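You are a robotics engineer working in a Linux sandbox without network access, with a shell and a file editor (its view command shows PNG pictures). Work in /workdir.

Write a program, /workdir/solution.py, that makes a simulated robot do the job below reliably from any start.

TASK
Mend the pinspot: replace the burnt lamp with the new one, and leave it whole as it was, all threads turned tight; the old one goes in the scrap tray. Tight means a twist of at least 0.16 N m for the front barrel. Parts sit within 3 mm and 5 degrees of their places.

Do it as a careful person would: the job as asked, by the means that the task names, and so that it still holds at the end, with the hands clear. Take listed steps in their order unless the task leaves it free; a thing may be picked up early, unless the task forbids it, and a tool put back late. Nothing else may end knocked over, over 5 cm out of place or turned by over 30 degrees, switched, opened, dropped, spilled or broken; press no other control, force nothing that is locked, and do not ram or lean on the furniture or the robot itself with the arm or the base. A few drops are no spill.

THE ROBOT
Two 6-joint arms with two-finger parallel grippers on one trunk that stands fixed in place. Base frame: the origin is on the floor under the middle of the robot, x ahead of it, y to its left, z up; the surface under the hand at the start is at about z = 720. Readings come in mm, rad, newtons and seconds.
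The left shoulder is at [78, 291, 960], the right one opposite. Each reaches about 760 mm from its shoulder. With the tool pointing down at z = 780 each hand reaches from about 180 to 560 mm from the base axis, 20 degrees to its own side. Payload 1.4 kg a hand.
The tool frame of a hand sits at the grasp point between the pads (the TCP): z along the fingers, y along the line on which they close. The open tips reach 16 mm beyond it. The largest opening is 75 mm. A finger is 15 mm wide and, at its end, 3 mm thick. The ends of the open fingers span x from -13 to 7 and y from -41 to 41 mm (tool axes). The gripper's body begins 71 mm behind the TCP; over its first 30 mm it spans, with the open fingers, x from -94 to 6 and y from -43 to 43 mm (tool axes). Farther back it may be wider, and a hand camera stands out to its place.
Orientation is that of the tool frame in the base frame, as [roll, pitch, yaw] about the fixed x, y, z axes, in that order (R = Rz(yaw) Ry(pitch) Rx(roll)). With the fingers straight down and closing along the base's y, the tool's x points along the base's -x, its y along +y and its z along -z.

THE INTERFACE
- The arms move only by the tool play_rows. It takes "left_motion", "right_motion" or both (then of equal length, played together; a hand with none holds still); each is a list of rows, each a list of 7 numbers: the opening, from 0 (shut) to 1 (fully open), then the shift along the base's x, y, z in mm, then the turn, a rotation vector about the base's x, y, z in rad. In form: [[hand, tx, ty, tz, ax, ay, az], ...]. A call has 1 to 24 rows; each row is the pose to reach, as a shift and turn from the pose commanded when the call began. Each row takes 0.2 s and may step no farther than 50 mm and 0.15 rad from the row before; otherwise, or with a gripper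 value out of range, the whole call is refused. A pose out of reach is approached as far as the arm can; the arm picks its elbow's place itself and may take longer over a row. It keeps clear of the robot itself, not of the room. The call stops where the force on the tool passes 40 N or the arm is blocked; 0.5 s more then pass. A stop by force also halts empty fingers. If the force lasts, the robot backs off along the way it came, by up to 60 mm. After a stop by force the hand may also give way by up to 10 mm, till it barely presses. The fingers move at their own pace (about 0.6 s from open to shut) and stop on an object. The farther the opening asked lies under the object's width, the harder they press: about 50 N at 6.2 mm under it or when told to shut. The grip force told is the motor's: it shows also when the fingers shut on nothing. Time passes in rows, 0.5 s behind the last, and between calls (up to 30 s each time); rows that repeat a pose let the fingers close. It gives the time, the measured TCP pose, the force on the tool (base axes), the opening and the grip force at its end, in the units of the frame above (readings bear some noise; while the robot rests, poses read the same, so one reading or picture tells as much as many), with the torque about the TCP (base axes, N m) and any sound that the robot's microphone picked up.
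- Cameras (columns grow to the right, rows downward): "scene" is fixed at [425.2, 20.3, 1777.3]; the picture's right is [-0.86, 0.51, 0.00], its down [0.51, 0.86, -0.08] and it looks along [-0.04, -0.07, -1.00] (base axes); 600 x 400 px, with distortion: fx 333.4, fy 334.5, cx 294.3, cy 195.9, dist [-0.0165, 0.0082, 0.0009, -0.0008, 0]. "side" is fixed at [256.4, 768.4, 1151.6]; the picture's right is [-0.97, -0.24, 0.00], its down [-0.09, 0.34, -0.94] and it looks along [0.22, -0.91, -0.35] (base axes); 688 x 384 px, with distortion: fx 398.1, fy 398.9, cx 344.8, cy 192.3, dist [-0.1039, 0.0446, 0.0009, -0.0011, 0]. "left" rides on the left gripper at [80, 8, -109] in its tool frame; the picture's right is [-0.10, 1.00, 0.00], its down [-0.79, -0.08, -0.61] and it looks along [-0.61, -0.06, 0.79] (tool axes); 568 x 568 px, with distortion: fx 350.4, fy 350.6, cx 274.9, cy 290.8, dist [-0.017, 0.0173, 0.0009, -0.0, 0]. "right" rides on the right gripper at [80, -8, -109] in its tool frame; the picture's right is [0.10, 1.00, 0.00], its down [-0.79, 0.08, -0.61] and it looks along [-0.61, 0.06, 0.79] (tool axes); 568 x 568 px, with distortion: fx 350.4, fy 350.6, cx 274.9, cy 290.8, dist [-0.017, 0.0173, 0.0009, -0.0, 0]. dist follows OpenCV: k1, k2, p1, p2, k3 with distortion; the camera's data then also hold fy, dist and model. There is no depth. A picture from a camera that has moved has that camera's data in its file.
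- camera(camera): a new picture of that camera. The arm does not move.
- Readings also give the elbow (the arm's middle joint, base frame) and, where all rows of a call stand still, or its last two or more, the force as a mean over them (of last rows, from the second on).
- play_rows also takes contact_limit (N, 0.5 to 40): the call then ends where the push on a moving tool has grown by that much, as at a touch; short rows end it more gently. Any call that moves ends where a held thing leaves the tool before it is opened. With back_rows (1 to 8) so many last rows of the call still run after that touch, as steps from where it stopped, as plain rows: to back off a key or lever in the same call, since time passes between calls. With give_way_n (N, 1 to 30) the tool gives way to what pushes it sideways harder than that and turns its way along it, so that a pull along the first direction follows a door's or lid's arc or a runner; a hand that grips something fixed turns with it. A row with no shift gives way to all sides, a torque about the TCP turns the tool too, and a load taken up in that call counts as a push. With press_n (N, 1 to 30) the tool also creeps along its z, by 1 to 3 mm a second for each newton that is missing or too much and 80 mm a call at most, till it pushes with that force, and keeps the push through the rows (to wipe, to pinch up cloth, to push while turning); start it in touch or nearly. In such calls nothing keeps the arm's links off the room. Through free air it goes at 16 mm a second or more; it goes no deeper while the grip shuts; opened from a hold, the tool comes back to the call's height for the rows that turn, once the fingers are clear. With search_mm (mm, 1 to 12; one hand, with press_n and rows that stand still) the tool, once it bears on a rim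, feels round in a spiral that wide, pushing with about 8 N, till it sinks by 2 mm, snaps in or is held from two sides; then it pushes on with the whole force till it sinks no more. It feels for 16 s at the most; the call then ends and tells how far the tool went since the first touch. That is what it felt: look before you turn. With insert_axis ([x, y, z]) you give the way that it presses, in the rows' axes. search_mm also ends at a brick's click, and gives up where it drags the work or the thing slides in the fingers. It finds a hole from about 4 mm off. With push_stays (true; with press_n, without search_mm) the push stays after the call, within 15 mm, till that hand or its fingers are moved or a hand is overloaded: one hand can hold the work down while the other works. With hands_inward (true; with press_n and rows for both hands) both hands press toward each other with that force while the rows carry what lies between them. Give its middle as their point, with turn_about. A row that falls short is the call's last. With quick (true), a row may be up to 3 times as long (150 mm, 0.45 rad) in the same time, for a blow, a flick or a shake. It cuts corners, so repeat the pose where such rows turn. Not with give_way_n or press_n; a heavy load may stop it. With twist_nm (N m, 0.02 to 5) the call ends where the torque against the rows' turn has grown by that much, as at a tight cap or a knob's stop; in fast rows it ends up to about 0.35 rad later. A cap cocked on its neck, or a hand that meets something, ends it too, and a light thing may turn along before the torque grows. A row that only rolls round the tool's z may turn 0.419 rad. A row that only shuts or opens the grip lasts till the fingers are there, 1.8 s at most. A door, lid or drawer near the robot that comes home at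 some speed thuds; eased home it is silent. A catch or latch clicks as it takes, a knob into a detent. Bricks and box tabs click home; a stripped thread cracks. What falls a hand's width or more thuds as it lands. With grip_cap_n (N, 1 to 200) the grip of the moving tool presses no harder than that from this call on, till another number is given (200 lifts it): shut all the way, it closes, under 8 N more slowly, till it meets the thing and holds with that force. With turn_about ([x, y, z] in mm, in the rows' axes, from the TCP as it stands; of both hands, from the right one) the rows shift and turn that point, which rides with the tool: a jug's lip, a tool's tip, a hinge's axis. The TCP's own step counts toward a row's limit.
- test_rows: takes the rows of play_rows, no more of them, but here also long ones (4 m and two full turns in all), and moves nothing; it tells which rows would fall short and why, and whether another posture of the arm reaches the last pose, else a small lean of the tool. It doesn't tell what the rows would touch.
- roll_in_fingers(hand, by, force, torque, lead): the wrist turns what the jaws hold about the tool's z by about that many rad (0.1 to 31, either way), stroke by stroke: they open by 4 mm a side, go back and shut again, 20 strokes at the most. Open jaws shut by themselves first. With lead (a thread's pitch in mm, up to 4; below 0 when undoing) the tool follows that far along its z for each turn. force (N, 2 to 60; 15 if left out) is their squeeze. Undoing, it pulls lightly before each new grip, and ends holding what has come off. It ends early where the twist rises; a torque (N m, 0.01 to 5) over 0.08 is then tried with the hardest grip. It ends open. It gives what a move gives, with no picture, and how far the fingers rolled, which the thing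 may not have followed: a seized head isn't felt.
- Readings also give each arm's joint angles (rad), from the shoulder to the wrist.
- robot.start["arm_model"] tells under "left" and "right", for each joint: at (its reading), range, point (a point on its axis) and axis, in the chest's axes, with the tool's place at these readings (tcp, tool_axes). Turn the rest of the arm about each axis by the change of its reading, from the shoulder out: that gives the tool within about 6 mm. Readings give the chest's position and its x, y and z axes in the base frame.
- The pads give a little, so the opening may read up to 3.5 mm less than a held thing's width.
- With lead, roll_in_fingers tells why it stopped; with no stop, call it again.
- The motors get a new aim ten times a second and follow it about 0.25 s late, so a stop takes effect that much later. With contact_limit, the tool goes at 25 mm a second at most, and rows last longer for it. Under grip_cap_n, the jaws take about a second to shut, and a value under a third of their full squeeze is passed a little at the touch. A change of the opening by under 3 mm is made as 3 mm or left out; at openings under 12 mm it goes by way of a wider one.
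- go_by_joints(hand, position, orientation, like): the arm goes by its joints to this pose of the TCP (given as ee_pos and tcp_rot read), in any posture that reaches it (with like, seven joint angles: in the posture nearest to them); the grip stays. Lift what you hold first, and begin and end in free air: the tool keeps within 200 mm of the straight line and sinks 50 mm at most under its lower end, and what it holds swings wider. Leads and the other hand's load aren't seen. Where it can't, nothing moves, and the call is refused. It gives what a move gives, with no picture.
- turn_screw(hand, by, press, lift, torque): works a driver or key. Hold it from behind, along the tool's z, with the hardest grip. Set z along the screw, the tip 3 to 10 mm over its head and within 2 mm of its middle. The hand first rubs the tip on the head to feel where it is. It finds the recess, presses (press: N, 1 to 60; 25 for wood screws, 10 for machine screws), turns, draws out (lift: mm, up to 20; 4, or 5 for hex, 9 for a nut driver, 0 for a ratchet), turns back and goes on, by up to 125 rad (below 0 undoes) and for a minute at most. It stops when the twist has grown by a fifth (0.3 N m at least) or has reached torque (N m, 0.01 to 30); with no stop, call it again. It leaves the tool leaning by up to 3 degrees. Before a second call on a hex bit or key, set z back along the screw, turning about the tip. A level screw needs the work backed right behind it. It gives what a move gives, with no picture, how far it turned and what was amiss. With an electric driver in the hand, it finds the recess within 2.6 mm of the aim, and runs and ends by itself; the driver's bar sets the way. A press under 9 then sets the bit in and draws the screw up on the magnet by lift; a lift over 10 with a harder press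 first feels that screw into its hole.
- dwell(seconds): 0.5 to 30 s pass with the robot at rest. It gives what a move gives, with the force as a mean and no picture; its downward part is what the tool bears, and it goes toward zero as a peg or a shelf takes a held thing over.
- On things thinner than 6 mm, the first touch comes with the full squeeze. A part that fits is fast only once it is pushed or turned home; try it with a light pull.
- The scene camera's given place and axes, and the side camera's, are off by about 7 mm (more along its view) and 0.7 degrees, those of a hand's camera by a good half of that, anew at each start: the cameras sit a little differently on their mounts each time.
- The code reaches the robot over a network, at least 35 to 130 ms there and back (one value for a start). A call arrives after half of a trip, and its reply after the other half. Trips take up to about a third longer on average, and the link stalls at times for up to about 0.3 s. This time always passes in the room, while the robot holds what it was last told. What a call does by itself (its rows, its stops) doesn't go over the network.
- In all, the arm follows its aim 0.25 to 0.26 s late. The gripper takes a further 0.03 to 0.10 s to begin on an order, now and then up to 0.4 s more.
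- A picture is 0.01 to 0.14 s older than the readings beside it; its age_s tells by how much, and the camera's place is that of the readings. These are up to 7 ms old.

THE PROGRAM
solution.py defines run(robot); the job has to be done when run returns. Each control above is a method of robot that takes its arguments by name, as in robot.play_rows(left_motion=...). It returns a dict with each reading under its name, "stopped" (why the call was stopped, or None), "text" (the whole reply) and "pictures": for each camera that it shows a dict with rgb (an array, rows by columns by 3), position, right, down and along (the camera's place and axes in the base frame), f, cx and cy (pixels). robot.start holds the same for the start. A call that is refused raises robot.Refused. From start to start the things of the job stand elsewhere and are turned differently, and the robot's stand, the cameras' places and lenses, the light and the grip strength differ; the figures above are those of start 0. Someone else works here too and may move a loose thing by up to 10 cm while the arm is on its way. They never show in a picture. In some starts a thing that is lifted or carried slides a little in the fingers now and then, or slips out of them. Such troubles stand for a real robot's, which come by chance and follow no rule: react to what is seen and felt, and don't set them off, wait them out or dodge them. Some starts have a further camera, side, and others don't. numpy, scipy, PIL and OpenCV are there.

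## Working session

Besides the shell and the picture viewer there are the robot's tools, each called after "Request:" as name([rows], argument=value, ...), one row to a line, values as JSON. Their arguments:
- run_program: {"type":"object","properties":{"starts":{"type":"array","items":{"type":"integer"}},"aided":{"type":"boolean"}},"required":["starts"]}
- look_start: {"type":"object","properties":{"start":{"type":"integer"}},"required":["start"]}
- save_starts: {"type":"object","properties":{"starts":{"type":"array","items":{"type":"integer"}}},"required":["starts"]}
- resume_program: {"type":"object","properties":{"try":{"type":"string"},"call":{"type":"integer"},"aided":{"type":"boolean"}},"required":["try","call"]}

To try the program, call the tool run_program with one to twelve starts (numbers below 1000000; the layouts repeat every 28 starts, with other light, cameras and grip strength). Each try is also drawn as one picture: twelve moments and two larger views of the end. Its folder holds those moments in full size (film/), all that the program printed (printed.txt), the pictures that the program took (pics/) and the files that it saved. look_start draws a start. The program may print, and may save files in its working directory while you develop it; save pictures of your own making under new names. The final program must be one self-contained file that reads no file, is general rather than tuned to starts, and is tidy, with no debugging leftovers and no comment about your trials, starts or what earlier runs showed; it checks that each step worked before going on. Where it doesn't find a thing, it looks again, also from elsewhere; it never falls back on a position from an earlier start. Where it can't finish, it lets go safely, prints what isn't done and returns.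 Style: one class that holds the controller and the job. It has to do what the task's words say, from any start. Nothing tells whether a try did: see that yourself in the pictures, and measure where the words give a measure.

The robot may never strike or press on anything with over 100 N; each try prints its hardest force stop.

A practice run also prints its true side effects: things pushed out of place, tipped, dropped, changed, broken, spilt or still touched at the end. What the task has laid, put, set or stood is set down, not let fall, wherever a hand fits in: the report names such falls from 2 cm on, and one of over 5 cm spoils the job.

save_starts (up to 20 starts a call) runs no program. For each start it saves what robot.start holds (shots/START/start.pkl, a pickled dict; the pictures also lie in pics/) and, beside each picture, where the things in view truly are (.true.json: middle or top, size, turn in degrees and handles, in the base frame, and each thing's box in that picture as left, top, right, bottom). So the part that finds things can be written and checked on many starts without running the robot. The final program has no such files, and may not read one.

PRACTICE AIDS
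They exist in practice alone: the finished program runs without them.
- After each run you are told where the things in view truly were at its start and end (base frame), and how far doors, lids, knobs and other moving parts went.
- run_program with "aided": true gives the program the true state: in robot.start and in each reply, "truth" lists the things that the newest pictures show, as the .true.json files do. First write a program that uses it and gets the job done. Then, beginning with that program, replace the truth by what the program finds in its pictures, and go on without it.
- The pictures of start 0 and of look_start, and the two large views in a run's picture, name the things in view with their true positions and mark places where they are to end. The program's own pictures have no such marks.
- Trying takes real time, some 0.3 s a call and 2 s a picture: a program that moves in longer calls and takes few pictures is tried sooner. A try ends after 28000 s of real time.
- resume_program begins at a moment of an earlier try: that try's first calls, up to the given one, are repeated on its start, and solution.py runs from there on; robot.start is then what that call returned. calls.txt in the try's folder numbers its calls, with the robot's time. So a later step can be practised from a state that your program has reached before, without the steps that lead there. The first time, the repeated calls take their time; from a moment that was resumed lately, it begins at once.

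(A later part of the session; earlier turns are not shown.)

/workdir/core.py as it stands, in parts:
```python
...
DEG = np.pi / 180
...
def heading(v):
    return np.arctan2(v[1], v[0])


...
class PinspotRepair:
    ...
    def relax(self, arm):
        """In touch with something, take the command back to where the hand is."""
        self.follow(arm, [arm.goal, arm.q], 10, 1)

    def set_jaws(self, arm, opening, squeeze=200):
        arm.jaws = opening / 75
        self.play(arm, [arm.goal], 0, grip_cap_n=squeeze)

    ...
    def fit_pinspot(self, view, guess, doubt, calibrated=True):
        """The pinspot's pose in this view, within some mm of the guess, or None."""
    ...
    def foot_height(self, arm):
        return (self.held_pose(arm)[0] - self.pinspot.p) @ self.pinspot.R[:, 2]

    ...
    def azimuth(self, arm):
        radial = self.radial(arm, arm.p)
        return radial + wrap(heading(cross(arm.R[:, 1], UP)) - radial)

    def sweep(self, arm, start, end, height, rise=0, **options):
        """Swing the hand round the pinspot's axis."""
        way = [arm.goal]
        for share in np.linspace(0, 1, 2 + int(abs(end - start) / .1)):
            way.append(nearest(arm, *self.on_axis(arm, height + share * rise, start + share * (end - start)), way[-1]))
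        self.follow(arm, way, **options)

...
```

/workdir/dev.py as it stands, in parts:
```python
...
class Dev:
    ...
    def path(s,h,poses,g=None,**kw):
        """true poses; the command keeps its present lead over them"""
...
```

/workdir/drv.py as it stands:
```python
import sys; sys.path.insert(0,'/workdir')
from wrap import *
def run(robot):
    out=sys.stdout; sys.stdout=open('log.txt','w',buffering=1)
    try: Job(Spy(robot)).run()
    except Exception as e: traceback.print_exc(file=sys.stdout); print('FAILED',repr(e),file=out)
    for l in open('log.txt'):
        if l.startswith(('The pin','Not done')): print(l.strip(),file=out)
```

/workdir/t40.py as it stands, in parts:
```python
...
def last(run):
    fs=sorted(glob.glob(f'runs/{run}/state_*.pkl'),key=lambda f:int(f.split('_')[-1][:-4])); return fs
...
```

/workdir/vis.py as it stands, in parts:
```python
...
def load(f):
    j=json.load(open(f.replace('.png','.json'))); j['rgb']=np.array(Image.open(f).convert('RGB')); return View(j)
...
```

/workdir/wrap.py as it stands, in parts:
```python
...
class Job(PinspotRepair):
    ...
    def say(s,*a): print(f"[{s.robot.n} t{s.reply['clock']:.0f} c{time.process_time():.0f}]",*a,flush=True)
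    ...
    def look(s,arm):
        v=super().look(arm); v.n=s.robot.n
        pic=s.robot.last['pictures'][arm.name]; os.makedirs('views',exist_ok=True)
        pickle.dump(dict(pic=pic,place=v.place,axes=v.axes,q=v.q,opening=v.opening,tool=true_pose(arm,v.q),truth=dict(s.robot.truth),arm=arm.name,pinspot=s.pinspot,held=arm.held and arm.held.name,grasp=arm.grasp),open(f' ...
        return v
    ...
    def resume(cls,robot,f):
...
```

```bash
cd /workdir && ls runs/061_start70 && for n in 67 68 69 70 71 72 73 74 75 76 77 78; do echo "== $n: $(cat runs/061_start$n/printed.txt | tr '\n' ' ' | cut -c1-300)"; done; tail -22 runs/061_start70/calls.txt | cut -c1-260; cat chk.sh; cat wrap.py
```

```text
calls.txt
film
film.png
pics
printed.txt
solution.py
== 67: The pinspot is mended. 
== 68: The pinspot is mended. 
== 69: The pinspot is mended. 
== 70: The pinspot is mended. 
== 71: The pinspot is mended. 
== 72: The pinspot is mended. 
== 73: The pinspot is mended. 
== 74: The pinspot is mended. 
== 75: The pinspot is mended. 
== 76: The pinspot is mended. 
== 77: The pinspot is mended. 
== 78: The pinspot is mended. 
418 854.3 s play_rows
419 855.7 s play_rows
420 857.1 s play_rows
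421 858.5 s play_rows
422 859.8 s play_rows
423 861.2 s play_rows
424 862.6 s play_rows
425 864.0 s play_rows
426 865.0 s play_rows
427 869.5 s play_rows
428 869.6 s camera
429 871.1 s play_rows
430 872.9 s play_rows
431 874.1 s play_rows
432 874.8 s play_rows
433 876.4 s play_rows
434 877.8 s play_rows
435 879.2 s play_rows
436 880.1 s play_rows
437 882.9 s play_rows
438 886.5 s play_rows
439 889.9 s play_rows
#!/bin/sh
# chk.sh RUNNO
for r in /workdir/runs/$1_start*; do echo "== ${r##*_start}: line-ups $(grep -E 'line up|state' $r/log.txt | awk '/line up/{n++} /state/{if(n)printf "%d ",n; n=0}')"; grep -E "Setback|TRUTH|Traceback|Error|thud|crack" $r/log.txt | uniq -c | head -${2:-6} | cut -c1-200; done
"""dev wrapper: logs truth, keeps checkpoints"""
import sys,time,pickle,os,traceback
sys.path.insert(0,'/workdir')
from core import *
import core
np.set_printoptions(precision=1,suppress=True,linewidth=200)
NAMES={'tube with the lens':['lens tube','amber filter lens'],'filter lens':['amber filter lens']}
class Spy:
    def __init__(s,robot,n=0): s.r=robot; s.start=robot.start; s.Refused=robot.Refused; s.n=n; s.truth={}; s.held=lambda:[]; s.note(robot.start)
    def note(s,o):
        s.last=o
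        if 'heard' in o['text']: print('    ',s.n,'heard',o.get('heard'))
        for t in o.get('truth') or []:
            if 'centre' in t:
                old=s.truth.get(t['name'])
                if old and t['name'] not in s.held() and (norm(np.array(t['centre'])-old['centre'])>9 or abs(t['tilt']-old['tilt'])>9): print('     ',s.n,'TRUTH',t['name'],old['centre'],'->',t['centre'],'tilt',t['tilt'])
                s.truth[t['name']]=t
        return o
    def __getattr__(s,name):
        def call(**k):
            o=getattr(s.r,name)(**k); s.n+=1; return s.note(o)
        return call
def upgrade(s,F):
    for k in('barrel','stack','lamp','burnt','tube','lens'):
        p=s.__dict__.setdefault(k,Record(pose=None,arm=s.right)); keep=dict(pose=p.pose,arm=p.arm,strays=vars(p).get('strays',int(vars(p).get('strayed',0)))); vars(p).update(vars(getattr(F,k))); vars(p).update(keep)
    s.__dict__.setdefault('laid',bool(s.burnt.pose))
    for a in (s.left,s.right): vars(a).setdefault('shunned',[])
    s.bare=np.pad(s.bare,((len(CELLS)-len(s.bare),0),(0,0)))
class Job(PinspotRepair):
    drop=None   # (part attribute, travels to skip, share of the way): practice only, opens the fingers in mid air
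    def travel(s,arm,p,R,hold=3):
        if s.drop and arm.held is getattr(s,s.drop[0]):
            if s.drop[1]: s.drop=(s.drop[0],s.drop[1]-1,s.drop[2])
            else:
                arm.goal=arm.q; way=s.route(arm,p,R,s.heights()); P=np.array([true_pose(arm,q)[0] for q in way]); L=np.r_[0,np.cumsum(norm(np.diff(P[:,:2],axis=0)))]
                k=max(2,int(np.searchsorted(L,L[-1]*s.drop[2]))); s.drop=None
                s.follow(arm,way[:k],24); s.say('PRACTICE DROP at',arm.p); s.set_jaws(arm,min(75,arm.opening+14)); s.set_jaws(arm,0,26); s.follow(arm,way[k-1:],24,hold); return
        super().travel(arm,p,R,hold)
    def say(s,*a): print(f"[{s.robot.n} t{s.reply['clock']:.0f} c{time.process_time():.0f}]",*a,flush=True)
    def tr(s,*names):
        for n in names:
            t=s.robot.truth.get(n)
            if t: s.say('   truth',n,t['centre'],'yaw',t['yaw'],'tilt',t['tilt'])
    def advance(s):
        more=super().advance()
        s.say('state',[p.name for p in s.fitted],'held',[a.held and a.held.name for a in(s.left,s.right)],'scrapped',s.scrapped(),'tight',s.tight)
        s.mark(f'{s.robot.n}'); return more
    def run(s):
        s.robot.held=lambda:[n for a in(s.left,s.right) if a.held for n in NAMES.get(a.held.name,[a.held.name])]
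        super().run()
    def mark(s,name):
        d={k:v for k,v in s.__dict__.items() if k not in('robot','reply')}
        pickle.dump((s.robot.n,d),open(f'state_{name}.pkl','wb'))
    def look(s,arm):
        v=super().look(arm); v.n=s.robot.n
        pic=s.robot.last['pictures'][arm.name]; os.makedirs('views',exist_ok=True)
        pickle.dump(dict(pic=pic,place=v.place,axes=v.axes,q=v.q,opening=v.opening,tool=true_pose(arm,v.q),truth=dict(s.robot.truth),arm=arm.name,pinspot=s.pinspot,held=arm.held and arm.held.name,grasp=arm.grasp),open(f'views/{v.n:03d}.pkl','wb'))
        return v
    @classmethod
    def resume(cls,robot,f):
        n,d=pickle.load(open('/workdir/runs/'+f,'rb')); s=cls.__new__(cls); s.__dict__.update(d); s.robot=Spy(robot,n)
        class R0: start=pickle.load(open('/workdir/shots/4/start.pkl','rb'))
        F=PinspotRepair(R0)
        upgrade(s,F)
        for k,v in vars(F).items(): s.__dict__.setdefault(k,v)
        for a in(s.left,s.right):
            for k,v in vars(F.left).items(): vars(a).setdefault(k,v)
        s.read(robot.start); return s
```

View /workdir/runs/061_start78/film.png

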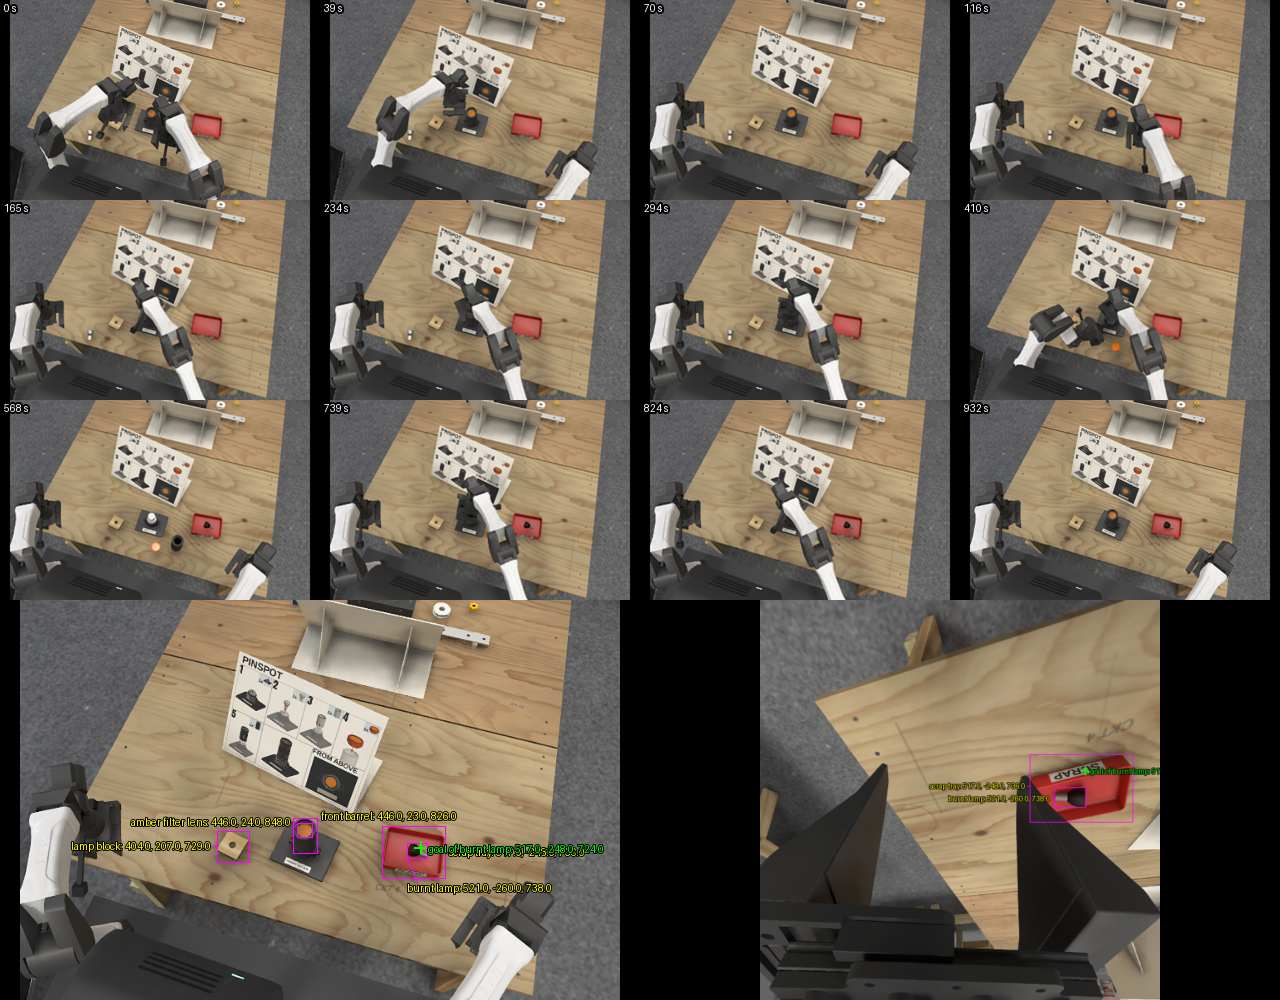

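```bash
cd /workdir && grep -n 'self\.say(' core.py | cut -c1-220; cp drv.py solution.py
```

```text
807:            self.say('  missed by', round(norm(arm.p - p))) if norm(arm.p - p) > 15 else 0
1004:        self.say('  side', round(fit.score, 2), fit.count, fit.p - self.pinspot.p)
1029:            self.say('  lens', round(colour_share(view, self.stack, fit.p, fit.R), 2), 'tube', round(tube.score, 2), tube.count)
1038:        self.say('  grasp', round(fit.score, 2), arm.grasp.p, arm.grasp.R[:, 2] / DEG, 'SLID' * bool(norm(fit.p - foot) > 9))
1060:        self.say('  loose', part.name, fit and (middle_of(part, fit), fit.R[:, 2], round(fit.score, 2), round(fit.merit, 2)))
1081:        self.say('  fell back?', round(fit.score, 2), fit.count, round(fit.rise, 1), round(colour_share(view, part, fit.p, fit.R), 2))
1190:        self.say('  at grip', arm.p - grip.p)
1247:        self.say('  at spot', arm.p - pose(*target, 0)[0])
1318:        self.say('  restroke', fit and (fit.p - self.pinspot.p, round(fit.score, 2), fit.count))
1330:        self.say('  pull', round(self.foot_height(arm) - before, 1), arm.force, arm.opening)
1355:            self.say('  tighten', round((start - self.azimuth(arm)) / DEG, 1), arm.torque * 100, arm.opening)
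1365:            self.say('  stroke', arm.force, arm.torque * 100, arm.opening, self.reply['stopped'])
1391:        self.say('  hold', tip, turn, lean, arm.p - p, arm.force)
1407:            self.say('  unplug', force, round(self.foot_height(arm) - before, 1), arm.force, arm.opening)
1420:            self.say('  plug', force, round(self.foot_height(arm), 1), arm.force, arm.opening, self.snapped)
1440:            self.say('  lifted', round(self.foot_height(arm) - self.entry(), 1))
1458:            self.say('  below', round(fit.score, 2), round(fit.rise, 1))
1467:        self.say('  line up', self.held_pose(arm)[0] - self.pinspot.p, 'pin', round(self.pinspot.score, 2), self.pinspot.count, self.pinspot.p, self.pinspot.R[:2, 2] / DEG)
1499:            self.say('    lower', round(now - self.entry(), 1), 'lag', round(now - aim, 1), 'drift', (drift @ rotation(UP * azimuth))[:2], arm.force)
1526:                self.say('    zigzag', sense, round(self.foot_height(arm) - entry, 1), (self.off_axis(arm) @ rotation(UP * azimuth))[:2])
1550:        self.say(arm.name, 'ready', arm.offsets / DEG, self.pinspot.p)
1584:        self.say('  scrapped', self.burnt.pose and (self.burnt.pose.p, round(self.burnt.pose.merit, 2)), self.scrapped())
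1694:                self.say('Traceback' * (type(trouble) is not RuntimeError) and __import__('traceback').format_exc())
```

Request:
run_program(starts=[70,78], aided=true)

```text
start 70: the program ran to its end; ended at 915 s after 458 calls; force stops 0; side effects: none; picture: runs/062_start70/film.png
truly, at the start (base frame, mm): amber filter lens middle [405.0, 30.0, 848.0], turned -90.0 degrees; new lamp middle [407.0, 350.0, 733.0], turned 129.0 degrees; front barrel middle [405.0, 30.0, 826.0], turned -90.0 degrees; scrap tray top [347.0, -256.0, 724.0], turned -100.0 degrees; lamp block middle [330.0, 243.0, 729.0], turned -114.0 degrees; pinspot body middle [405.0, 30.0, 758.0], turned -90.0 degrees; scrap tray middle [347.0, -256.0, 736.0], turned -100.0 degrees; pinspot leaflet middle [683.0, -55.0, 853.0], turned -95.0 degrees
truly, at the end (base frame, mm): lens tube middle [405.0, 31.0, 817.0], turned -93.0 degrees; amber filter lens middle [405.0, 30.0, 848.0], turned -92.0 degrees; new lamp middle [405.0, 30.0, 804.0], turned 145.0 degrees; front barrel middle [405.0, 30.0, 826.0], turned -86.0 degrees; burnt lamp middle [346.0, -253.0, 738.0], turned 165.0 degrees; scrap tray top [347.0, -256.0, 724.0], turned -100.0 degrees; lamp block middle [330.0, 243.0, 729.0], turned -114.0 degrees; scrap tray middle [347.0, -256.0, 736.0], turned -100.0 degrees
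The pinspot is mended.

start 78: the program ran to its end; ended at 960 s after 474 calls; force stops 0; side effects: none; picture: runs/062_start78/film.png
truly, at the start (base frame, mm): amber filter lens middle [455.0, 30.0, 848.0], turned -90.0 degrees; new lamp middle [303.0, 311.0, 734.0], turned -118.0 degrees; front barrel middle [455.0, 30.0, 826.0], turned -90.0 degrees; scrap tray top [517.0, -248.0, 724.0], turned -85.0 degrees; lamp block middle [404.0, 207.0, 729.0], turned -101.0 degrees; pinspot body middle [455.0, 30.0, 758.0], turned -90.0 degrees; scrap tray middle [517.0, -248.0, 736.0], turned -85.0 degrees
truly, at the end (base frame, mm): lens tube middle [455.0, 30.0, 817.0], turned -90.0 degrees; amber filter lens middle [455.0, 29.0, 848.0], turned -89.0 degrees; new lamp middle [455.0, 30.0, 804.0], turned 156.0 degrees; front barrel middle [455.0, 30.0, 826.0], turned -88.0 degrees; burnt lamp middle [520.0, -260.0, 738.0], turned -23.0 degrees; scrap tray top [517.0, -248.0, 724.0], turned -85.0 degrees; lamp block middle [404.0, 207.0, 729.0], turned -101.0 degrees; scrap tray middle [517.0, -248.0, 736.0], turned -85.0 degrees
The pinspot is mended.
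```

```bash
cd /workdir && ls runs/061_start70/film runs/061_start70/pics | head -30; tail -60 runs/061_start70/calls.txt | awk '{printf "%s:%s:%s  ", $1,$2,substr($4,1,3)}'; echo; echo; tail -60 runs/061_start78/calls.txt | awk '{printf "%s:%s:%s  ", $1,$2,substr($4,1,3)}'; echo; tail -32 runs/062_start70/log.txt | cut -c1-200; cat res.sh
```

```text
runs/061_start70/film:
00_0s.png
01_40s.png
02_71s.png
03_113s.png
04_163s.png
05_203s.png
06_285s.png
07_355s.png
08_499s.png
09_691s.png
10_768s.png
11_890s.png

runs/061_start70/pics:
000_left.json
000_left.png
000_right.json
000_right.png
000_scene.json
000_scene.png
000_side.json
000_side.png
004_left.json
004_left.png
006_left.json
006_left.png
009_left.json
009_left.png
011_left.json
380:767.7:pla  381:769.5:pla  382:773.5:pla  383:777.1:pla  384:778.3:pla  385:779.2:pla  386:782.5:pla  387:786.1:pla  388:786.1:cam  389:787.8:pla  390:792.2:pla  391:795.8:pla  392:797.0:pla  393:798.0:pla  394:801.2:pla  395:804.8:pla  396:804.9:cam  397:806.5:pla  398:811.8:pla  399:815.9:pla  400:817.3:pla  401:818.2:pla  402:821.4:pla  403:825.0:pla  404:825.1:cam  405:826.4:pla  406:827.9:pla  407:831.1:pla  408:834.7:pla  409:835.9:pla  410:836.9:pla  411:840.1:pla  412:843.7:pla  413:843.8:cam  414:845.6:pla  415:849.6:pla  416:851.8:pla  417:852.5:pla  418:854.3:pla  419:855.7:pla  420:857.1:pla  421:858.5:pla  422:859.8:pla  423:861.2:pla  424:862.6:pla  425:864.0:pla  426:865.0:pla  427:869.5:pla  428:869.6:cam  429:871.1:pla  430:872.9:pla  431:874.1:pla  432:874.8:pla  433:876.4:pla  434:877.8:pla  435:879.2:pla  436:880.1:pla  437:882.9:pla  438:886.5:pla  439:889.9:pla  

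412:825.2:pla  413:826.2:pla  414:829.5:pla  415:833.0:pla  416:833.1:cam  417:834.9:pla  418:838.5:pla  419:842.1:pla  420:843.3:pla  421:844.2:pla  422:847.4:pla  423:851.0:pla  424:851.0:cam  425:852.3:pla  426:853.9:pla  427:857.1:pla  428:857.9:pla  429:859.2:pla  430:860.6:pla  431:861.9:pla  432:863.3:pla  433:864.6:pla  434:866.0:pla  435:867.4:pla  436:868.5:pla  437:869.5:pla  438:872.9:pla  439:872.9:cam  440:874.7:pla  441:878.3:pla  442:882.0:pla  443:882.8:pla  444:885.0:pla  445:886.3:pla  446:887.7:pla  447:889.1:pla  448:890.4:pla  449:891.8:pla  450:893.1:pla  451:895.5:pla  452:897.1:pla  453:900.5:pla  454:904.4:pla  455:904.4:cam  456:905.9:pla  457:907.6:pla  458:909.3:pla  459:910.6:pla  460:912.1:pla  461:913.5:pla  462:914.9:pla  463:916.2:pla  464:917.6:pla  465:918.9:pla  466:920.3:pla  467:921.6:pla  468:922.6:pla  469:925.4:pla  470:928.7:pla  471:932.0:pla  
[364 t727 c36]   stroke [-1.3 -2.3  0.8] [-44.  20.  -1.] 55.5 None
[369 t736 c36]   restroke (array([ 0.2, -0.2, -0.1]), 0.73, 101)
[373 t745 c36]   stroke [-0.7 -0.7  1.4] [-28.  14.   2.] 55.2 None
[378 t754 c36]   restroke (array([0.2, 0. , 0.2]), 0.72, 100)
[382 t765 c36]   stroke [-2.2 -2.9  0.9] [-11.  -7.   4.] 53.8 None
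[387 t774 c36]   restroke (array([0. , 0.1, 0.4]), 0.74, 98)
[391 t784 c36]   stroke [-0.2 -1.1  2.5] [-25.   5.   5.] 55.0 None
[396 t793 c37]   restroke (array([-0.2, -0.1, -0.2]), 0.72, 99)
[400 t803 c37]   stroke [3.2 1.9 1.3] [16. -7. 12.] 55.5 None
[405 t812 c37]   restroke (array([ 0.2, -0.1, -0. ]), 0.74, 101)
[409 t822 c37]   stroke [-1.  -2.2  1.2] [-6.  2.  8.] 54.2 None
[414 t832 c37]   restroke (array([-0. ,  0.3,  0.1]), 0.7, 95)
[417 t841 c37]   stroke [-0.7 -1.9  0.9] [-27.  23.   5.] 54.0 None
[422 t851 c37]   restroke (array([ 0.1, -0.3,  0.1]), 0.82, 112)
[426 t861 c37]   stroke [-0.4 -3.2  1.4] [-16.  14.   6.] 55.5 None
[431 t870 c38]   restroke (array([-0.5,  0.2, -0.5]), 0.8, 104)
[434 t876 c38]   stroke [0.2 1.2 0.4] [-12.  10.  -3.] 54.5 stopped in row 12 (right hand): the torque grew by the amount asked; the commanded pose is now the measured one
[436 t879 c38]   tighten 0.0 [15. 15. 26.] 54.5
[437 t881 c38]   tighten 0.6 [-2.  1. 31.] 54.5
[438 t882 c38]   tighten 2.0 [ 5.  8. 30.] 54.5
[439 t883 c38]   tighten 3.0 [ 3.  6. 30.] 54.5
[440 t885 c38]   tighten 4.5 [ 2. 10. 34.] 54.5
[441 t886 c38]   tighten 5.5 [ 1.  7. 32.] 54.5
[442 t888 c38]   tighten 6.5 [14. 21. 45.] 54.5
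[446 t893 c38]   restroke (array([-0.4,  0.6, -0.6]), 0.76, 105)
[449 t898 c38]   stroke [-2.3 -1.3  0.6] [  8.  -6. -13.] 54.0 stopped in row 4 (right hand): the torque grew by the amount asked; the commanded pose is now the measured one
[451 t900 c38]   tighten 0.1 [12.  1. 19.] 53.8
[452 t902 c38]   tighten 0.4 [ 18. -22.  30.] 53.8
[453 t903 c38]   tighten 1.3 [-29.  53.  58.] 53.8
[456 t908 c38] state ['new lamp', 'tube with the lens', 'front barrel'] held [None, None] scrapped True tight True
[458 t915 c38] state ['new lamp', 'tube with the lens', 'front barrel'] held [None, None] scrapped True tight True
The pinspot is mended.
#!/bin/sh
# res.sh RUN CALL 'stop condition' ['prelude']
cat > /workdir/solution.py <<EOT
import sys; sys.path.insert(0,'/workdir')
from wrap import *
class J(Job):
    def advance(s):
        return super().advance() and not ($3)
def run(robot):
    out=sys.stdout; sys.stdout=open('log.txt','w',buffering=1)
    try:
        s=J.resume(robot,'$1/state_$2.pkl')
        $4
        s.run()
    except Exception as e: traceback.print_exc(file=sys.stdout); print('FAILED',repr(e),file=out)
EOT
```

```bash
cd /workdir && ls runs/062_start70/*.pkl runs/062_start78/*.pkl | tr '\n' ' '; echo; tail -22 runs/062_start78/log.txt | cut -c1-170; python3 - <<'E'
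import pickle,glob
for run in ('062_start70','062_start78'):
    print(run)
    for f in sorted(glob.glob(f'/workdir/runs/{run}/views/*.pkl')):
        d=pickle.load(open(f,'rb')); n=int(f[-7:-4])
        b=d['truth'].get('front barrel'); p=d['truth'].get('pinspot body')
        if n>300 or 60<n<190: print(n,b['centre'],b['yaw'],b['tilt'],'|',p['centre'],p['yaw'])
E
```

```text
runs/062_start70/state_164.pkl runs/062_start70/state_172.pkl runs/062_start70/state_182.pkl runs/062_start70/state_190.pkl runs/062_start70/state_216.pkl runs/062_start70/state_230.pkl runs/062_start70/state_240.pkl runs/062_start70/state_263.pkl runs/062_start70/state_277.pkl runs/062_start70/state_285.pkl runs/062_start70/state_307.pkl runs/062_start70/state_317.pkl runs/062_start70/state_33.pkl runs/062_start70/state_346.pkl runs/062_start70/state_37.pkl runs/062_start70/state_456.pkl runs/062_start70/state_458.pkl runs/062_start70/state_68.pkl runs/062_start78/state_166.pkl runs/062_start78/state_174.pkl runs/062_start78/state_185.pkl runs/062_start78/state_193.pkl runs/062_start78/state_250.pkl runs/062_start78/state_264.pkl runs/062_start78/state_271.pkl runs/062_start78/state_294.pkl runs/062_start78/state_310.pkl runs/062_start78/state_318.pkl runs/062_start78/state_33.pkl runs/062_start78/state_339.pkl runs/062_start78/state_346.pkl runs/062_start78/state_369.pkl runs/062_start78/state_37.pkl runs/062_start78/state_472.pkl runs/062_start78/state_474.pkl runs/062_start78/state_70.pkl 
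[423 t863 c40]   restroke (array([-0.2,  0.1,  0.1]), 0.71, 91)
[426 t872 c41]   stroke [-1.6 -2.4  1.9] [-18.  15.   5.] 55.5 None
[431 t881 c41]   restroke (array([ 0.5, -0.5,  0.3]), 0.71, 90)
[435 t892 c41]   stroke [-0.6 -1.6  2.9] [-16.  19.   3.] 54.6 None
[440 t901 c41]   restroke (array([-0.1,  0.2,  0.1]), 0.75, 97)
[443 t910 c41]   stroke [-1.7 -4.3  1.6] [21. -3.  3.] 54.0 None
[448 t918 c41]   restroke (array([-0.2,  0.4, -0.4]), 0.76, 94)
[451 t925 c41]   stroke [-0.8  0.  -0.4] [  0.  17. -12.] 55.5 stopped in row 9 (right hand): the torque grew by the amount asked; the commanded pose is now the measured 
[453 t927 c41]   tighten 0.2 [13. -8.  7.] 55.5
[454 t929 c41]   tighten 0.2 [ 6. 20. 28.] 55.5
[455 t930 c41]   tighten 1.5 [ 2.  6. 25.] 55.5
[456 t931 c41]   tighten 2.5 [ 4. -6. 32.] 55.5
[457 t933 c41]   tighten 3.8 [ 4. 10. 29.] 55.5
[458 t934 c41]   tighten 4.9 [ 1. 14. 31.] 55.5
[459 t935 c41]   tighten 6.4 [ 3.  7. 24.] 55.2
[463 t940 c42]   restroke (array([ 0. , -0.1, -0.3]), 0.63, 79)
[466 t945 c42]   stroke [-5.7 -3.4 -2.2] [ 19. -15.  -9.] 54.0 stopped in row 4 (right hand): the torque grew by the amount asked; the commanded pose is now the measured 
[468 t947 c42]   tighten 0.1 [-3.  1. 31.] 53.7
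[469 t948 c42]   tighten 0.3 [-12.  23.  60.] 53.7
[472 t953 c42] state ['new lamp', 'tube with the lens', 'front barrel'] held [None, None] scrapped True tight True
[474 t960 c42] state ['new lamp', 'tube with the lens', 'front barrel'] held [None, None] scrapped True tight True
The pinspot is mended.
062_start70
62 [405.0, 30.0, 826.0] -90.0 0 | [405.0, 30.0, 758.0] -90.0
64 [405.0, 30.0, 826.0] -90.0 0 | [405.0, 30.0, 758.0] -90.0
66 [405.0, 30.0, 826.0] -90.0 0 | [405.0, 30.0, 758.0] -90.0
68 [405.0, 30.0, 826.0] -90.0 0 | [405.0, 30.0, 758.0] -90.0
70 [405.0, 30.0, 826.0] -90.0 0 | [405.0, 30.0, 758.0] -90.0
80 [405.0, 30.0, 826.0] -90.0 0 | [405.0, 30.0, 758.0] -90.0
89 [405.0, 30.0, 827.0] 33.0 0 | [405.0, 30.0, 758.0] -90.0
98 [405.0, 30.0, 827.0] 162.0 0 | [405.0, 30.0, 758.0] -90.0
107 [405.0, 30.0, 828.0] -68.0 0 | [405.0, 30.0, 758.0] -90.0
116 [405.0, 30.0, 829.0] 63.0 0 | [405.0, 30.0, 758.0] -90.0
124 [405.0, 30.0, 830.0] -169.0 0 | [405.0, 30.0, 758.0] -90.0
135 [405.0, 30.0, 830.0] -39.0 0 | [405.0, 30.0, 758.0] -90.0
145 [405.0, 30.0, 831.0] 92.0 0 | [405.0, 30.0, 758.0] -90.0
155 [405.0, 30.0, 832.0] -138.0 0 | [405.0, 30.0, 758.0] -90.0
164 [411.0, 32.0, 940.0] -18.0 1 | [405.0, 30.0, 758.0] -90.0
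166 [469.0, -123.0, 811.0] -93.0 3 | [405.0, 30.0, 758.0] -90.0
172 [470.0, -126.0, 766.0] -93.0 0 | [405.0, 30.0, 758.0] -90.0
174 [470.0, -126.0, 766.0] -93.0 0 | [405.0, 30.0, 758.0] -90.0
182 [470.0, -126.0, 766.0] -93.0 0 | [405.0, 30.0, 758.0] -90.0
184 [470.0, -126.0, 766.0] -93.0 0 | [405.0, 30.0, 758.0] -90.0
309 [470.0, -126.0, 766.0] -93.0 0 | [405.0, 30.0, 758.0] -90.0
319 [408.0, 33.0, 943.0] -73.0 0 | [405.0, 30.0, 758.0] -90.0
321 [405.0, 33.0, 923.0] -73.0 1 | [405.0, 30.0, 758.0] -90.0
348 [405.0, 30.0, 832.0] -70.0 0 | [405.0, 30.0, 758.0] -90.0
360 [405.0, 30.0, 832.0] -69.0 0 | [405.0, 30.0, 758.0] -90.0
369 [405.0, 30.0, 831.0] 163.0 0 | [405.0, 30.0, 758.0] -90.0
378 [405.0, 30.0, 831.0] 33.0 0 | [405.0, 30.0, 758.0] -90.0
387 [405.0, 30.0, 830.0] -96.0 0 | [405.0, 30.0, 758.0] -90.0
396 [405.0, 30.0, 829.0] 138.0 0 | [405.0, 30.0, 758.0] -90.0
405 [405.0, 30.0, 829.0] 8.0 0 | [405.0, 30.0, 758.0] -90.0
414 [405.0, 30.0, 828.0] -122.0 0 | [405.0, 30.0, 758.0] -90.0
422 [405.0, 30.0, 827.0] 110.0 0 | [405.0, 30.0, 758.0] -90.0
431 [405.0, 30.0, 826.0] -20.0 0 | [405.0, 30.0, 758.0] -90.0
446 [405.0, 30.0, 826.0] -86.0 0 | [405.0, 30.0, 758.0] -90.0
062_start78
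62 [455.0, 30.0, 826.0] -90.0 0 | [455.0, 30.0, 758.0] -90.0
64 [455.0, 30.0, 826.0] -90.0 0 | [455.0, 30.0, 758.0] -90.0
66 [455.0, 30.0, 826.0] -90.0 0 | [455.0, 30.0, 758.0] -90.0
68 [455.0, 30.0, 826.0] -90.0 0 | [455.0, 30.0, 758.0] -90.0
70 [455.0, 30.0, 826.0] -90.0 0 | [455.0, 30.0, 758.0] -90.0
72 [455.0, 30.0, 826.0] -90.0 0 | [455.0, 30.0, 758.0] -90.0
80 [455.0, 30.0, 826.0] -90.0 0 | [455.0, 30.0, 758.0] -90.0
89 [455.0, 30.0, 827.0] 29.0 0 | [455.0, 30.0, 758.0] -90.0
98 [455.0, 30.0, 827.0] 155.0 0 | [455.0, 30.0, 758.0] -90.0
107 [455.0, 30.0, 828.0] -76.0 0 | [455.0, 30.0, 758.0] -90.0
116 [455.0, 30.0, 829.0] 56.0 0 | [455.0, 30.0, 758.0] -90.0
125 [455.0, 30.0, 830.0] -177.0 0 | [455.0, 30.0, 758.0] -90.0
135 [455.0, 30.0, 830.0] -48.0 0 | [455.0, 30.0, 758.0] -90.0
146 [455.0, 30.0, 831.0] 81.0 0 | [455.0, 30.0, 758.0] -90.0
157 [455.0, 30.0, 832.0] -152.0 0 | [455.0, 30.0, 758.0] -90.0
166 [461.0, 37.0, 947.0] -37.0 3 | [455.0, 30.0, 758.0] -90.0
168 [375.0, -121.0, 807.0] -98.0 2 | [455.0, 30.0, 758.0] -90.0
174 [376.0, -123.0, 766.0] -98.0 0 | [455.0, 30.0, 758.0] -90.0
176 [376.0, -123.0, 766.0] -98.0 0 | [455.0, 30.0, 758.0] -90.0
185 [376.0, -123.0, 766.0] -98.0 0 | [455.0, 30.0, 758.0] -90.0
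187 [376.0, -123.0, 766.0] -98.0 0 | [455.0, 30.0, 758.0] -90.0
313 [376.0, -123.0, 766.0] -98.0 0 | [455.0, 30.0, 758.0] -90.0
320 [376.0, -123.0, 766.0] -98.0 0 | [455.0, 30.0, 758.0] -90.0
322 [376.0, -123.0, 766.0] -98.0 0 | [455.0, 30.0, 758.0] -90.0
341 [376.0, -123.0, 766.0] -98.0 0 | [455.0, 30.0, 758.0] -90.0
348 [459.0, 30.0, 929.0] -88.0 1 | [455.0, 30.0, 758.0] -90.0
350 [458.0, 31.0, 925.0] -88.0 1 | [455.0, 30.0, 758.0] -90.0
371 [455.0, 30.0, 832.0] -88.0 0 | [455.0, 30.0, 758.0] -90.0
380 [455.0, 30.0, 832.0] -88.0 0 | [455.0, 30.0, 758.0] -90.0
389 [455.0, 30.0, 831.0] 142.0 0 | [455.0, 30.0, 758.0] -90.0
398 [455.0, 30.0, 831.0] 14.0 0 | [455.0, 30.0, 758.0] -90.0
407 [455.0, 30.0, 830.0] -116.0 0 | [455.0, 30.0, 758.0] -90.0
415 [455.0, 30.0, 829.0] 113.0 0 | [455.0, 30.0, 758.0] -90.0
423 [455.0, 30.0, 829.0] -15.0 0 | [455.0, 30.0, 758.0] -90.0
431 [455.0, 30.0, 828.0] -144.0 0 | [455.0, 30.0, 758.0] -90.0
440 [455.0, 30.0, 827.0] 85.0 0 | [455.0, 30.0, 758.0] -90.0
448 [455.0, 30.0, 826.0] -42.0 0 | [455.0, 30.0, 758.0] -90.0
463 [455.0, 30.0, 826.0] -88.0 0 | [455.0, 30.0, 758.0] -90.0
```

```bash
cd /workdir && cat > solution.py <<'E'
import sys; sys.path.insert(0,'/workdir')
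from wrap import *
class J(Job):
    def probe(s,arm,tag):
        f,t,az=arm.force.copy(),arm.torque.copy(),s.azimuth(arm)/DEG
        v=s.look(arm); fit=s.fit_pinspot(v,s.pinspot,4)
        b=s.robot.truth['front barrel']; p=s.robot.truth['pinspot body']
        s.say(tag,'az',round(az,1),'F',f,'T',t*100,'| barrel',b['centre'],b['yaw'],'| body',p['yaw'],'seen' if any(x['name']=='pinspot body' for x in s.robot.last['truth']) else '', '| fit', fit and round(heading(fit.R[:,0])/DEG,1))
    def tighten(s,arm):
        s.probe(arm,'stop')
        s.set_jaws(arm,0,40)
        start,height=s.azimuth(arm),s.foot_height(arm)
        for step in range(16):
            s.sweep(arm,start-step*1.2*DEG,start-(step+1)*1.2*DEG,height,hold=3)
            s.probe(arm,f'step{step}')
        print([x for x in s.robot.last['truth']])
        s.relax(arm)
        start=s.azimuth(arm)
        for step in range(16):
            s.sweep(arm,start+step*1.2*DEG,start+(step+1)*1.2*DEG,height,hold=3)
            s.probe(arm,f'back{step}')
        raise SystemExit
def run(robot):
    out=sys.stdout; sys.stdout=open('log.txt','w',buffering=1)
    try:
        s=J.resume(robot,'062_start78/state_369.pkl')
        s.run()
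    except SystemExit: pass
    except Exception as e: traceback.print_exc(file=sys.stdout); print('FAILED',repr(e),file=out)
E
```

```text
(no output)
```

Request:
resume_program(try="runs/062_start78", call=369, aided=true)

```text
start 78: the program ran to its end; ended at 977 s after 151 calls; force stops 0; side effects: ps barrel is still touched; picture: runs/063_start78/film.png
truly, at the start (base frame, mm): amber filter lens middle [455.0, 30.0, 848.0], turned -90.0 degrees; new lamp middle [303.0, 311.0, 734.0], turned -118.0 degrees; front barrel middle [455.0, 30.0, 826.0], turned -90.0 degrees; scrap tray top [517.0, -248.0, 724.0], turned -85.0 degrees; lamp block middle [404.0, 207.0, 729.0], turned -101.0 degrees; pinspot body middle [455.0, 30.0, 758.0], turned -90.0 degrees; scrap tray middle [517.0, -248.0, 736.0], turned -85.0 degrees
truly, at the end (base frame, mm): amber filter lens middle [453.0, 29.0, 848.0], turned -92.0 degrees; new lamp middle [453.0, 29.0, 804.0], turned 153.0 degrees; front barrel middle [453.0, 29.0, 826.0], turned -73.0 degrees; burnt lamp middle [520.0, -260.0, 738.0], turned -23.0 degrees; scrap tray top [517.0, -248.0, 724.0], turned -85.0 degrees; pinspot body middle [453.0, 29.0, 758.0], turned -93.0 degrees; lamp block middle [404.0, 207.0, 729.0], turned -101.0 degrees; pinspot leaflet middle [722.0, 114.0, 853.0], turned -103.0 degrees; scrap tray middle [517.0, -248.0, 736.0], turned -85.0 degrees
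```

```bash
cd /workdir && tail -40 runs/063_start78/log.txt | cut -c1-900
```

```text
[433 t881 c3]   restroke (array([-0.1, -0.1,  0.5]), 0.73, 91)
[436 t892 c3]   stroke [-1.1 -3.2 -0.5] [-13.  13.   6.] 55.5 None
[441 t901 c3]   restroke (array([ 0.2, -0.2, -0.3]), 0.78, 96)
[445 t911 c3]   stroke [-1.8 -1.8  1.7] [-1. -7.  4.] 53.7 None
[450 t920 c3]   restroke (array([-0.1,  0.4, -0.5]), 0.69, 84)
[453 t926 c3]   stroke [ 2.9  0.7 -0.1] [16. 14. -4.] 53.7 stopped in row 10 (right hand): the torque grew by the amount asked; the commanded pose is now the measured one
[454 t926 c3] stop az 54.3 F [ 2.9  0.7 -0.1] T [16. 14. -4.] | barrel [455.0, 30.0, 826.0] -80.0 | body -90.0 seen | fit -0.7
[457 t928 c4] step0 az 54.1 F [-1.4 -2.2 -0.3] T [27. -1. 18.] | barrel [455.0, 30.0, 826.0] -80.0 | body -90.0 seen | fit -0.8
[459 t930 c4] step1 az 53.6 F [-1.2 -2.  -0.4] T [ 11. -11.  28.] | barrel [455.0, 30.0, 826.0] -81.0 | body -90.0 seen | fit -1.0
[461 t932 c4] step2 az 52.9 F [-0.1 -1.3 -0.4] T [17. -6. 30.] | barrel [455.0, 30.0, 826.0] -81.0 | body -90.0 seen | fit -0.9
[463 t933 c4] step3 az 51.8 F [-0.7 -2.3  0. ] T [17. -9. 32.] | barrel [455.0, 30.0, 826.0] -83.0 | body -90.0 seen | fit -0.9
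[465 t935 c4] step4 az 50.5 F [ 0.  -1.4  0.1] T [ 21. -12.  33.] | barrel [455.0, 30.0, 826.0] -84.0 | body -90.0 seen | fit -0.9
[467 t936 c4] step5 az 49.3 F [-1.1 -2.1  0.6] T [20. -5. 30.] | barrel [455.0, 30.0, 826.0] -85.0 | body -90.0 seen | fit -0.9
[469 t938 c4] step6 az 48.3 F [ 2.3  2.4 -0.1] T [-7. 16. 34.] | barrel [455.0, 30.0, 826.0] -86.0 | body -90.0 seen | fit -0.9
[471 t939 c4] step7 az 46.9 F [3.6 0.1 0.9] T [-1. 28. 34.] | barrel [455.0, 30.0, 826.0] -87.0 | body -90.0 seen | fit -0.9
[473 t941 c5] step8 az 46.1 F [0.7 0.5 0.6] T [12.  8. 50.] | barrel [455.0, 30.0, 826.0] -88.0 | body -90.0 seen | fit -0.9
[475 t942 c5] step9 az 46.1 F [ 0.9 -1.5 -0.4] T [14. 15. 63.] | barrel [455.0, 30.0, 826.0] -88.0 | body -90.0 seen | fit -1.0
[477 t944 c5] step10 az 45.7 F [ 1.8 -1.1  0. ] T [12. 16. 73.] | barrel [455.0, 30.0, 826.0] -88.0 | body -90.0 seen | fit -1.0
[479 t945 c5] step11 az 45.0 F [ 2.4 -0.8  0.1] T [ 6. 10. 82.] | barrel [455.0, 30.0, 826.0] -88.0 | body -90.0 seen | fit -1.1
[481 t947 c5] step12 az 44.0 F [ 1.9 -2.6  0.1] T [11. 16. 82.] | barrel [455.0, 30.0, 826.0] -89.0 | body -91.0 seen | fit -1.6
[483 t948 c5] step13 az 43.0 F [ 1.4 -1.2  0.5] T [11. 12. 87.] | barrel [454.0, 30.0, 826.0] -89.0 | body -91.0 seen | fit -2.2
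[485 t950 c5] step14 az 41.4 F [ 0.8 -2.1  0.5] T [ 7. 11. 77.] | barrel [454.0, 29.0, 826.0] -90.0 | body -92.0 seen | fit -3.3
[487 t951 c6] step15 az 40.6 F [-0.4 -2.5 -0.2] T [18.  5. 86.] | barrel [453.0, 29.0, 826.0] -91.0 | body -93.0 seen | fit -3.8
[{'name': 'amber filter lens', 'centre': [453.0, 29.0, 848.0], 'size': [45.0, 45.0, 20.0], 'yaw': -92.0, 'tilt': 0, 'foot_top_z': [838.0, 858.0]}, {'name': 'new lamp', 'centre': [453.0, 29.0, 804.0], 'size': [34.0, 34.0, 47.0], 'yaw': 153.0, 'tilt': 0, 'foot_top_z': [780.0, 827.0]}, {'name': 'front barrel', 'centre': [453.0, 29.0, 826.0], 'size': [56.0, 56.0, 92.0], 'yaw': -91.0, 'tilt': 0, 'foot_top_z': [780.0, 872.0]}, {'name': 'scrap tray', 'top': [517.0, -248.0, 724.0], 'size': [140.0, 100.0], 'yaw': -85.0}, {'name': 'pinspot body', 'centre': [453.0, 29.0, 758.0], 'size': [150.0, 120.0, 76.0], 'yaw': -93.0, 'tilt': 0, 'foot_top_z': [720.0, 796.0]}, {'name': 'lamp block', 'centre': [404.0, 207.0, 729.0], 'size': [60.0, 60.0, 18.0], 'yaw': -101.0, 'tilt': 0, 'foot_top_z': [720.0, 738.0]}, {'name': 'pinspot leaflet', 'centre': [722.0, 114.0, 853.0], 'size': [420.0, 193.0, 265.0], 'yaw':
[490 t954 c6] back0 az 41.1 F [2.  2.9 0.3] T [-13.   4. -20.] | barrel [453.0, 29.0, 826.0] -91.0 | body -93.0 seen | fit -3.7
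[492 t956 c6] back1 az 41.8 F [ 0.9  2.2 -0.6] T [ -3.  -1. -23.] | barrel [453.0, 29.0, 826.0] -90.0 | body -93.0 seen | fit -3.6
[494 t957 c6] back2 az 43.0 F [1.4 2.3 0. ] T [ -7.  -1. -28.] | barrel [453.0, 29.0, 826.0] -89.0 | body -93.0 seen | fit -3.6
[496 t959 c6] back3 az 44.2 F [2.1 2.  0.4] T [ -8.  -4. -29.] | barrel [453.0, 29.0, 826.0] -88.0 | body -93.0 seen | fit -3.9
[498 t960 c6] back4 az 45.0 F [-2.6  0.3  0. ] T [  9.  -9. -30.] | barrel [453.0, 29.0, 826.0] -87.0 | body -93.0 seen | fit -3.9
[500 t962 c6] back5 az 46.0 F [1.8 2.  0.6] T [  6.   9. -34.] | barrel [453.0, 29.0, 826.0] -86.0 | body -93.0 seen | fit -3.8
[502 t963 c6] back6 az 47.8 F [-2.7 -0.6  0.4] T [ 10.  -9. -30.] | barrel [453.0, 29.0, 826.0] -84.0 | body -93.0 seen | fit -3.9
[504 t965 c7] back7 az 48.7 F [0.9 0.5 0.4] T [  8.   6. -30.] | barrel [453.0, 29.0, 826.0] -83.0 | body -93.0 seen | fit -3.9
[506 t966 c7] back8 az 50.1 F [ 0.6  1.5 -0.5] T [  4.   7. -29.] | barrel [453.0, 29.0, 826.0] -82.0 | body -93.0 seen | fit -3.5
[508 t968 c7] back9 az 51.4 F [ 0.7  1.4 -0.1] T [  5.   4. -21.] | barrel [453.0, 29.0, 826.0] -81.0 | body -93.0 seen | fit -3.5
[510 t969 c7] back10 az 52.8 F [0.8 1.6 0.1] T [  2.   9. -23.] | barrel [453.0, 29.0, 826.0] -79.0 | body -93.0 seen | fit -3.5
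[512 t971 c7] back11 az 54.0 F [ 0.1  0.5 -0.2] T [  0.   2. -18.] | barrel [453.0, 29.0, 826.0] -78.0 | body -93.0 seen | fit -3.5
[514 t972 c7] back12 az 55.1 F [1.2 2.  0.5] T [  4.  13. -22.] | barrel [453.0, 29.0, 826.0] -77.0 | body -93.0 seen | fit -3.5
[516 t974 c7] back13 az 56.5 F [-0.3  1.2  0.4] T [  2.   2. -20.] | barrel [453.0, 29.0, 826.0] -76.0 | body -93.0 seen | fit -3.6
[518 t975 c7] back14 az 57.9 F [-2.5 -0.2 -1.1] T [ 12.  -5. -22.] | barrel [453.0, 29.0, 826.0] -74.0 | body -93.0 seen | fit -3.6
[520 t977 c7] back15 az 59.1 F [0.5 1.5 0.2] T [  0.   9. -15.] | barrel [453.0, 29.0, 826.0] -73.0 | body -93.0 seen | fit -3.6
```

```bash
cd /workdir && cat > solution.py <<'E'
def run(robot):
    s=robot.start
    print(s['right_force'],s['right_ft_torque'],s['right_ee_pos'],s['right_tcp_rot'],s['stopped'])
    r=robot.camera(camera='right')
    print([(t['name'],t['centre'],t['yaw'],t['tilt']) for t in r['truth'] if t['name'] in('front barrel','pinspot body')])
E
```

```text
(no output)
```

Request:
resume_program(try="runs/061_start78", call=435, aided=true)

```text
start 78: the program ran to its end; ended at 867 s after 1 calls; force stops 0; side effects: ps barrel is still touched; picture: runs/064_start78/film.png
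truly, at the start (base frame, mm): amber filter lens middle [455.0, 30.0, 848.0], turned -90.0 degrees; new lamp middle [303.0, 311.0, 734.0], turned -118.0 degrees; front barrel middle [455.0, 30.0, 826.0], turned -90.0 degrees; scrap tray top [517.0, -248.0, 724.0], turned -85.0 degrees; lamp block middle [404.0, 207.0, 729.0], turned -101.0 degrees; pinspot body middle [455.0, 30.0, 758.0], turned -90.0 degrees; scrap tray middle [517.0, -248.0, 736.0], turned -85.0 degrees
truly, at the end (base frame, mm): amber filter lens middle [455.0, 31.0, 848.0], turned -91.0 degrees; new lamp middle [455.0, 30.0, 804.0], turned 161.0 degrees; front barrel middle [455.0, 30.0, 826.0], turned -89.0 degrees; burnt lamp middle [521.0, -260.0, 738.0], turned -22.0 degrees; scrap tray top [517.0, -248.0, 724.0], turned -85.0 degrees; pinspot body middle [455.0, 30.0, 758.0], turned -90.0 degrees; lamp block middle [404.0, 207.0, 729.0], turned -101.0 degrees; pinspot leaflet middle [722.0, 114.0, 853.0], turned -103.0 degrees; scrap tray middle [517.0, -248.0, 736.0], turned -85.0 degrees
[1.1, 0.0, -0.4] [0.04, -0.04, 0.37] [452.1, 50.8, 851.9] [3.119, 0.555, -2.367] None
[('front barrel', [455.0, 30.0, 826.0], -89.0, 0), ('pinspot body', [455.0, 30.0, 758.0], -90.0, 0)]
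```

Request:
resume_program(try="runs/061_start78", call=442, aided=true)

```text
start 78: the program ran to its end; ended at 882 s after 1 calls; force stops 0; side effects: ps barrel is still touched; picture: runs/065_start78/film.png
truly, at the start (base frame, mm): amber filter lens middle [455.0, 30.0, 848.0], turned -90.0 degrees; new lamp middle [303.0, 311.0, 734.0], turned -118.0 degrees; front barrel middle [455.0, 30.0, 826.0], turned -90.0 degrees; scrap tray top [517.0, -248.0, 724.0], turned -85.0 degrees; lamp block middle [404.0, 207.0, 729.0], turned -101.0 degrees; pinspot body middle [455.0, 30.0, 758.0], turned -90.0 degrees; scrap tray middle [517.0, -248.0, 736.0], turned -85.0 degrees
truly, at the end (base frame, mm): amber filter lens middle [447.0, 24.0, 848.0], turned -99.0 degrees; front barrel middle [446.0, 23.0, 826.0], turned -97.0 degrees; burnt lamp middle [521.0, -260.0, 738.0], turned -22.0 degrees; scrap tray top [517.0, -248.0, 724.0], turned -85.0 degrees; pinspot body middle [446.0, 23.0, 758.0], turned -98.0 degrees; pinspot leaflet middle [722.0, 114.0, 853.0], turned -103.0 degrees; lamp block middle [404.0, 207.0, 729.0], turned -101.0 degrees; scrap tray middle [517.0, -248.0, 736.0], turned -85.0 degrees
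[5.7, 6.5, 0.5] [-0.09, 0.01, -0.06] [490.3, 28.1, 863.1] [3.0, 0.615, 2.712] stopped in row 10 (right hand): the held thing left the tool; the commanded pose is now the measured one
[('front barrel', [446.0, 23.0, 826.0], -97.0, 0), ('pinspot body', [446.0, 23.0, 758.0], -98.0, 0)]
```

Request:
resume_program(try="runs/061_start78", call=450, aided=true)

```text
start 78: the program ran to its end; ended at 893 s after 1 calls; force stops 0; side effects: ps barrel is still touched; picture: runs/066_start78/film.png
truly, at the start (base frame, mm): amber filter lens middle [455.0, 30.0, 848.0], turned -90.0 degrees; new lamp middle [303.0, 311.0, 734.0], turned -118.0 degrees; front barrel middle [455.0, 30.0, 826.0], turned -90.0 degrees; scrap tray top [517.0, -248.0, 724.0], turned -85.0 degrees; lamp block middle [404.0, 207.0, 729.0], turned -101.0 degrees; pinspot body middle [455.0, 30.0, 758.0], turned -90.0 degrees; scrap tray middle [517.0, -248.0, 736.0], turned -85.0 degrees
truly, at the end (base frame, mm): amber filter lens middle [445.0, 24.0, 848.0], turned -99.0 degrees; front barrel middle [446.0, 23.0, 826.0], turned -97.0 degrees; burnt lamp middle [521.0, -260.0, 738.0], turned -22.0 degrees; scrap tray top [517.0, -248.0, 724.0], turned -85.0 degrees; pinspot body middle [446.0, 23.0, 758.0], turned -98.0 degrees; lamp block middle [404.0, 207.0, 729.0], turned -101.0 degrees; pinspot leaflet middle [722.0, 114.0, 853.0], turned -103.0 degrees; scrap tray middle [517.0, -248.0, 736.0], turned -85.0 degrees
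[4.1, -5.4, 0.2] [0.1, 0.1, 0.12] [480.6, 34.2, 869.8] [2.967, 0.53, 2.52] None
[('front barrel', [446.0, 23.0, 826.0], -97.0, 0), ('pinspot body', [446.0, 23.0, 758.0], -98.0, 0)]
```

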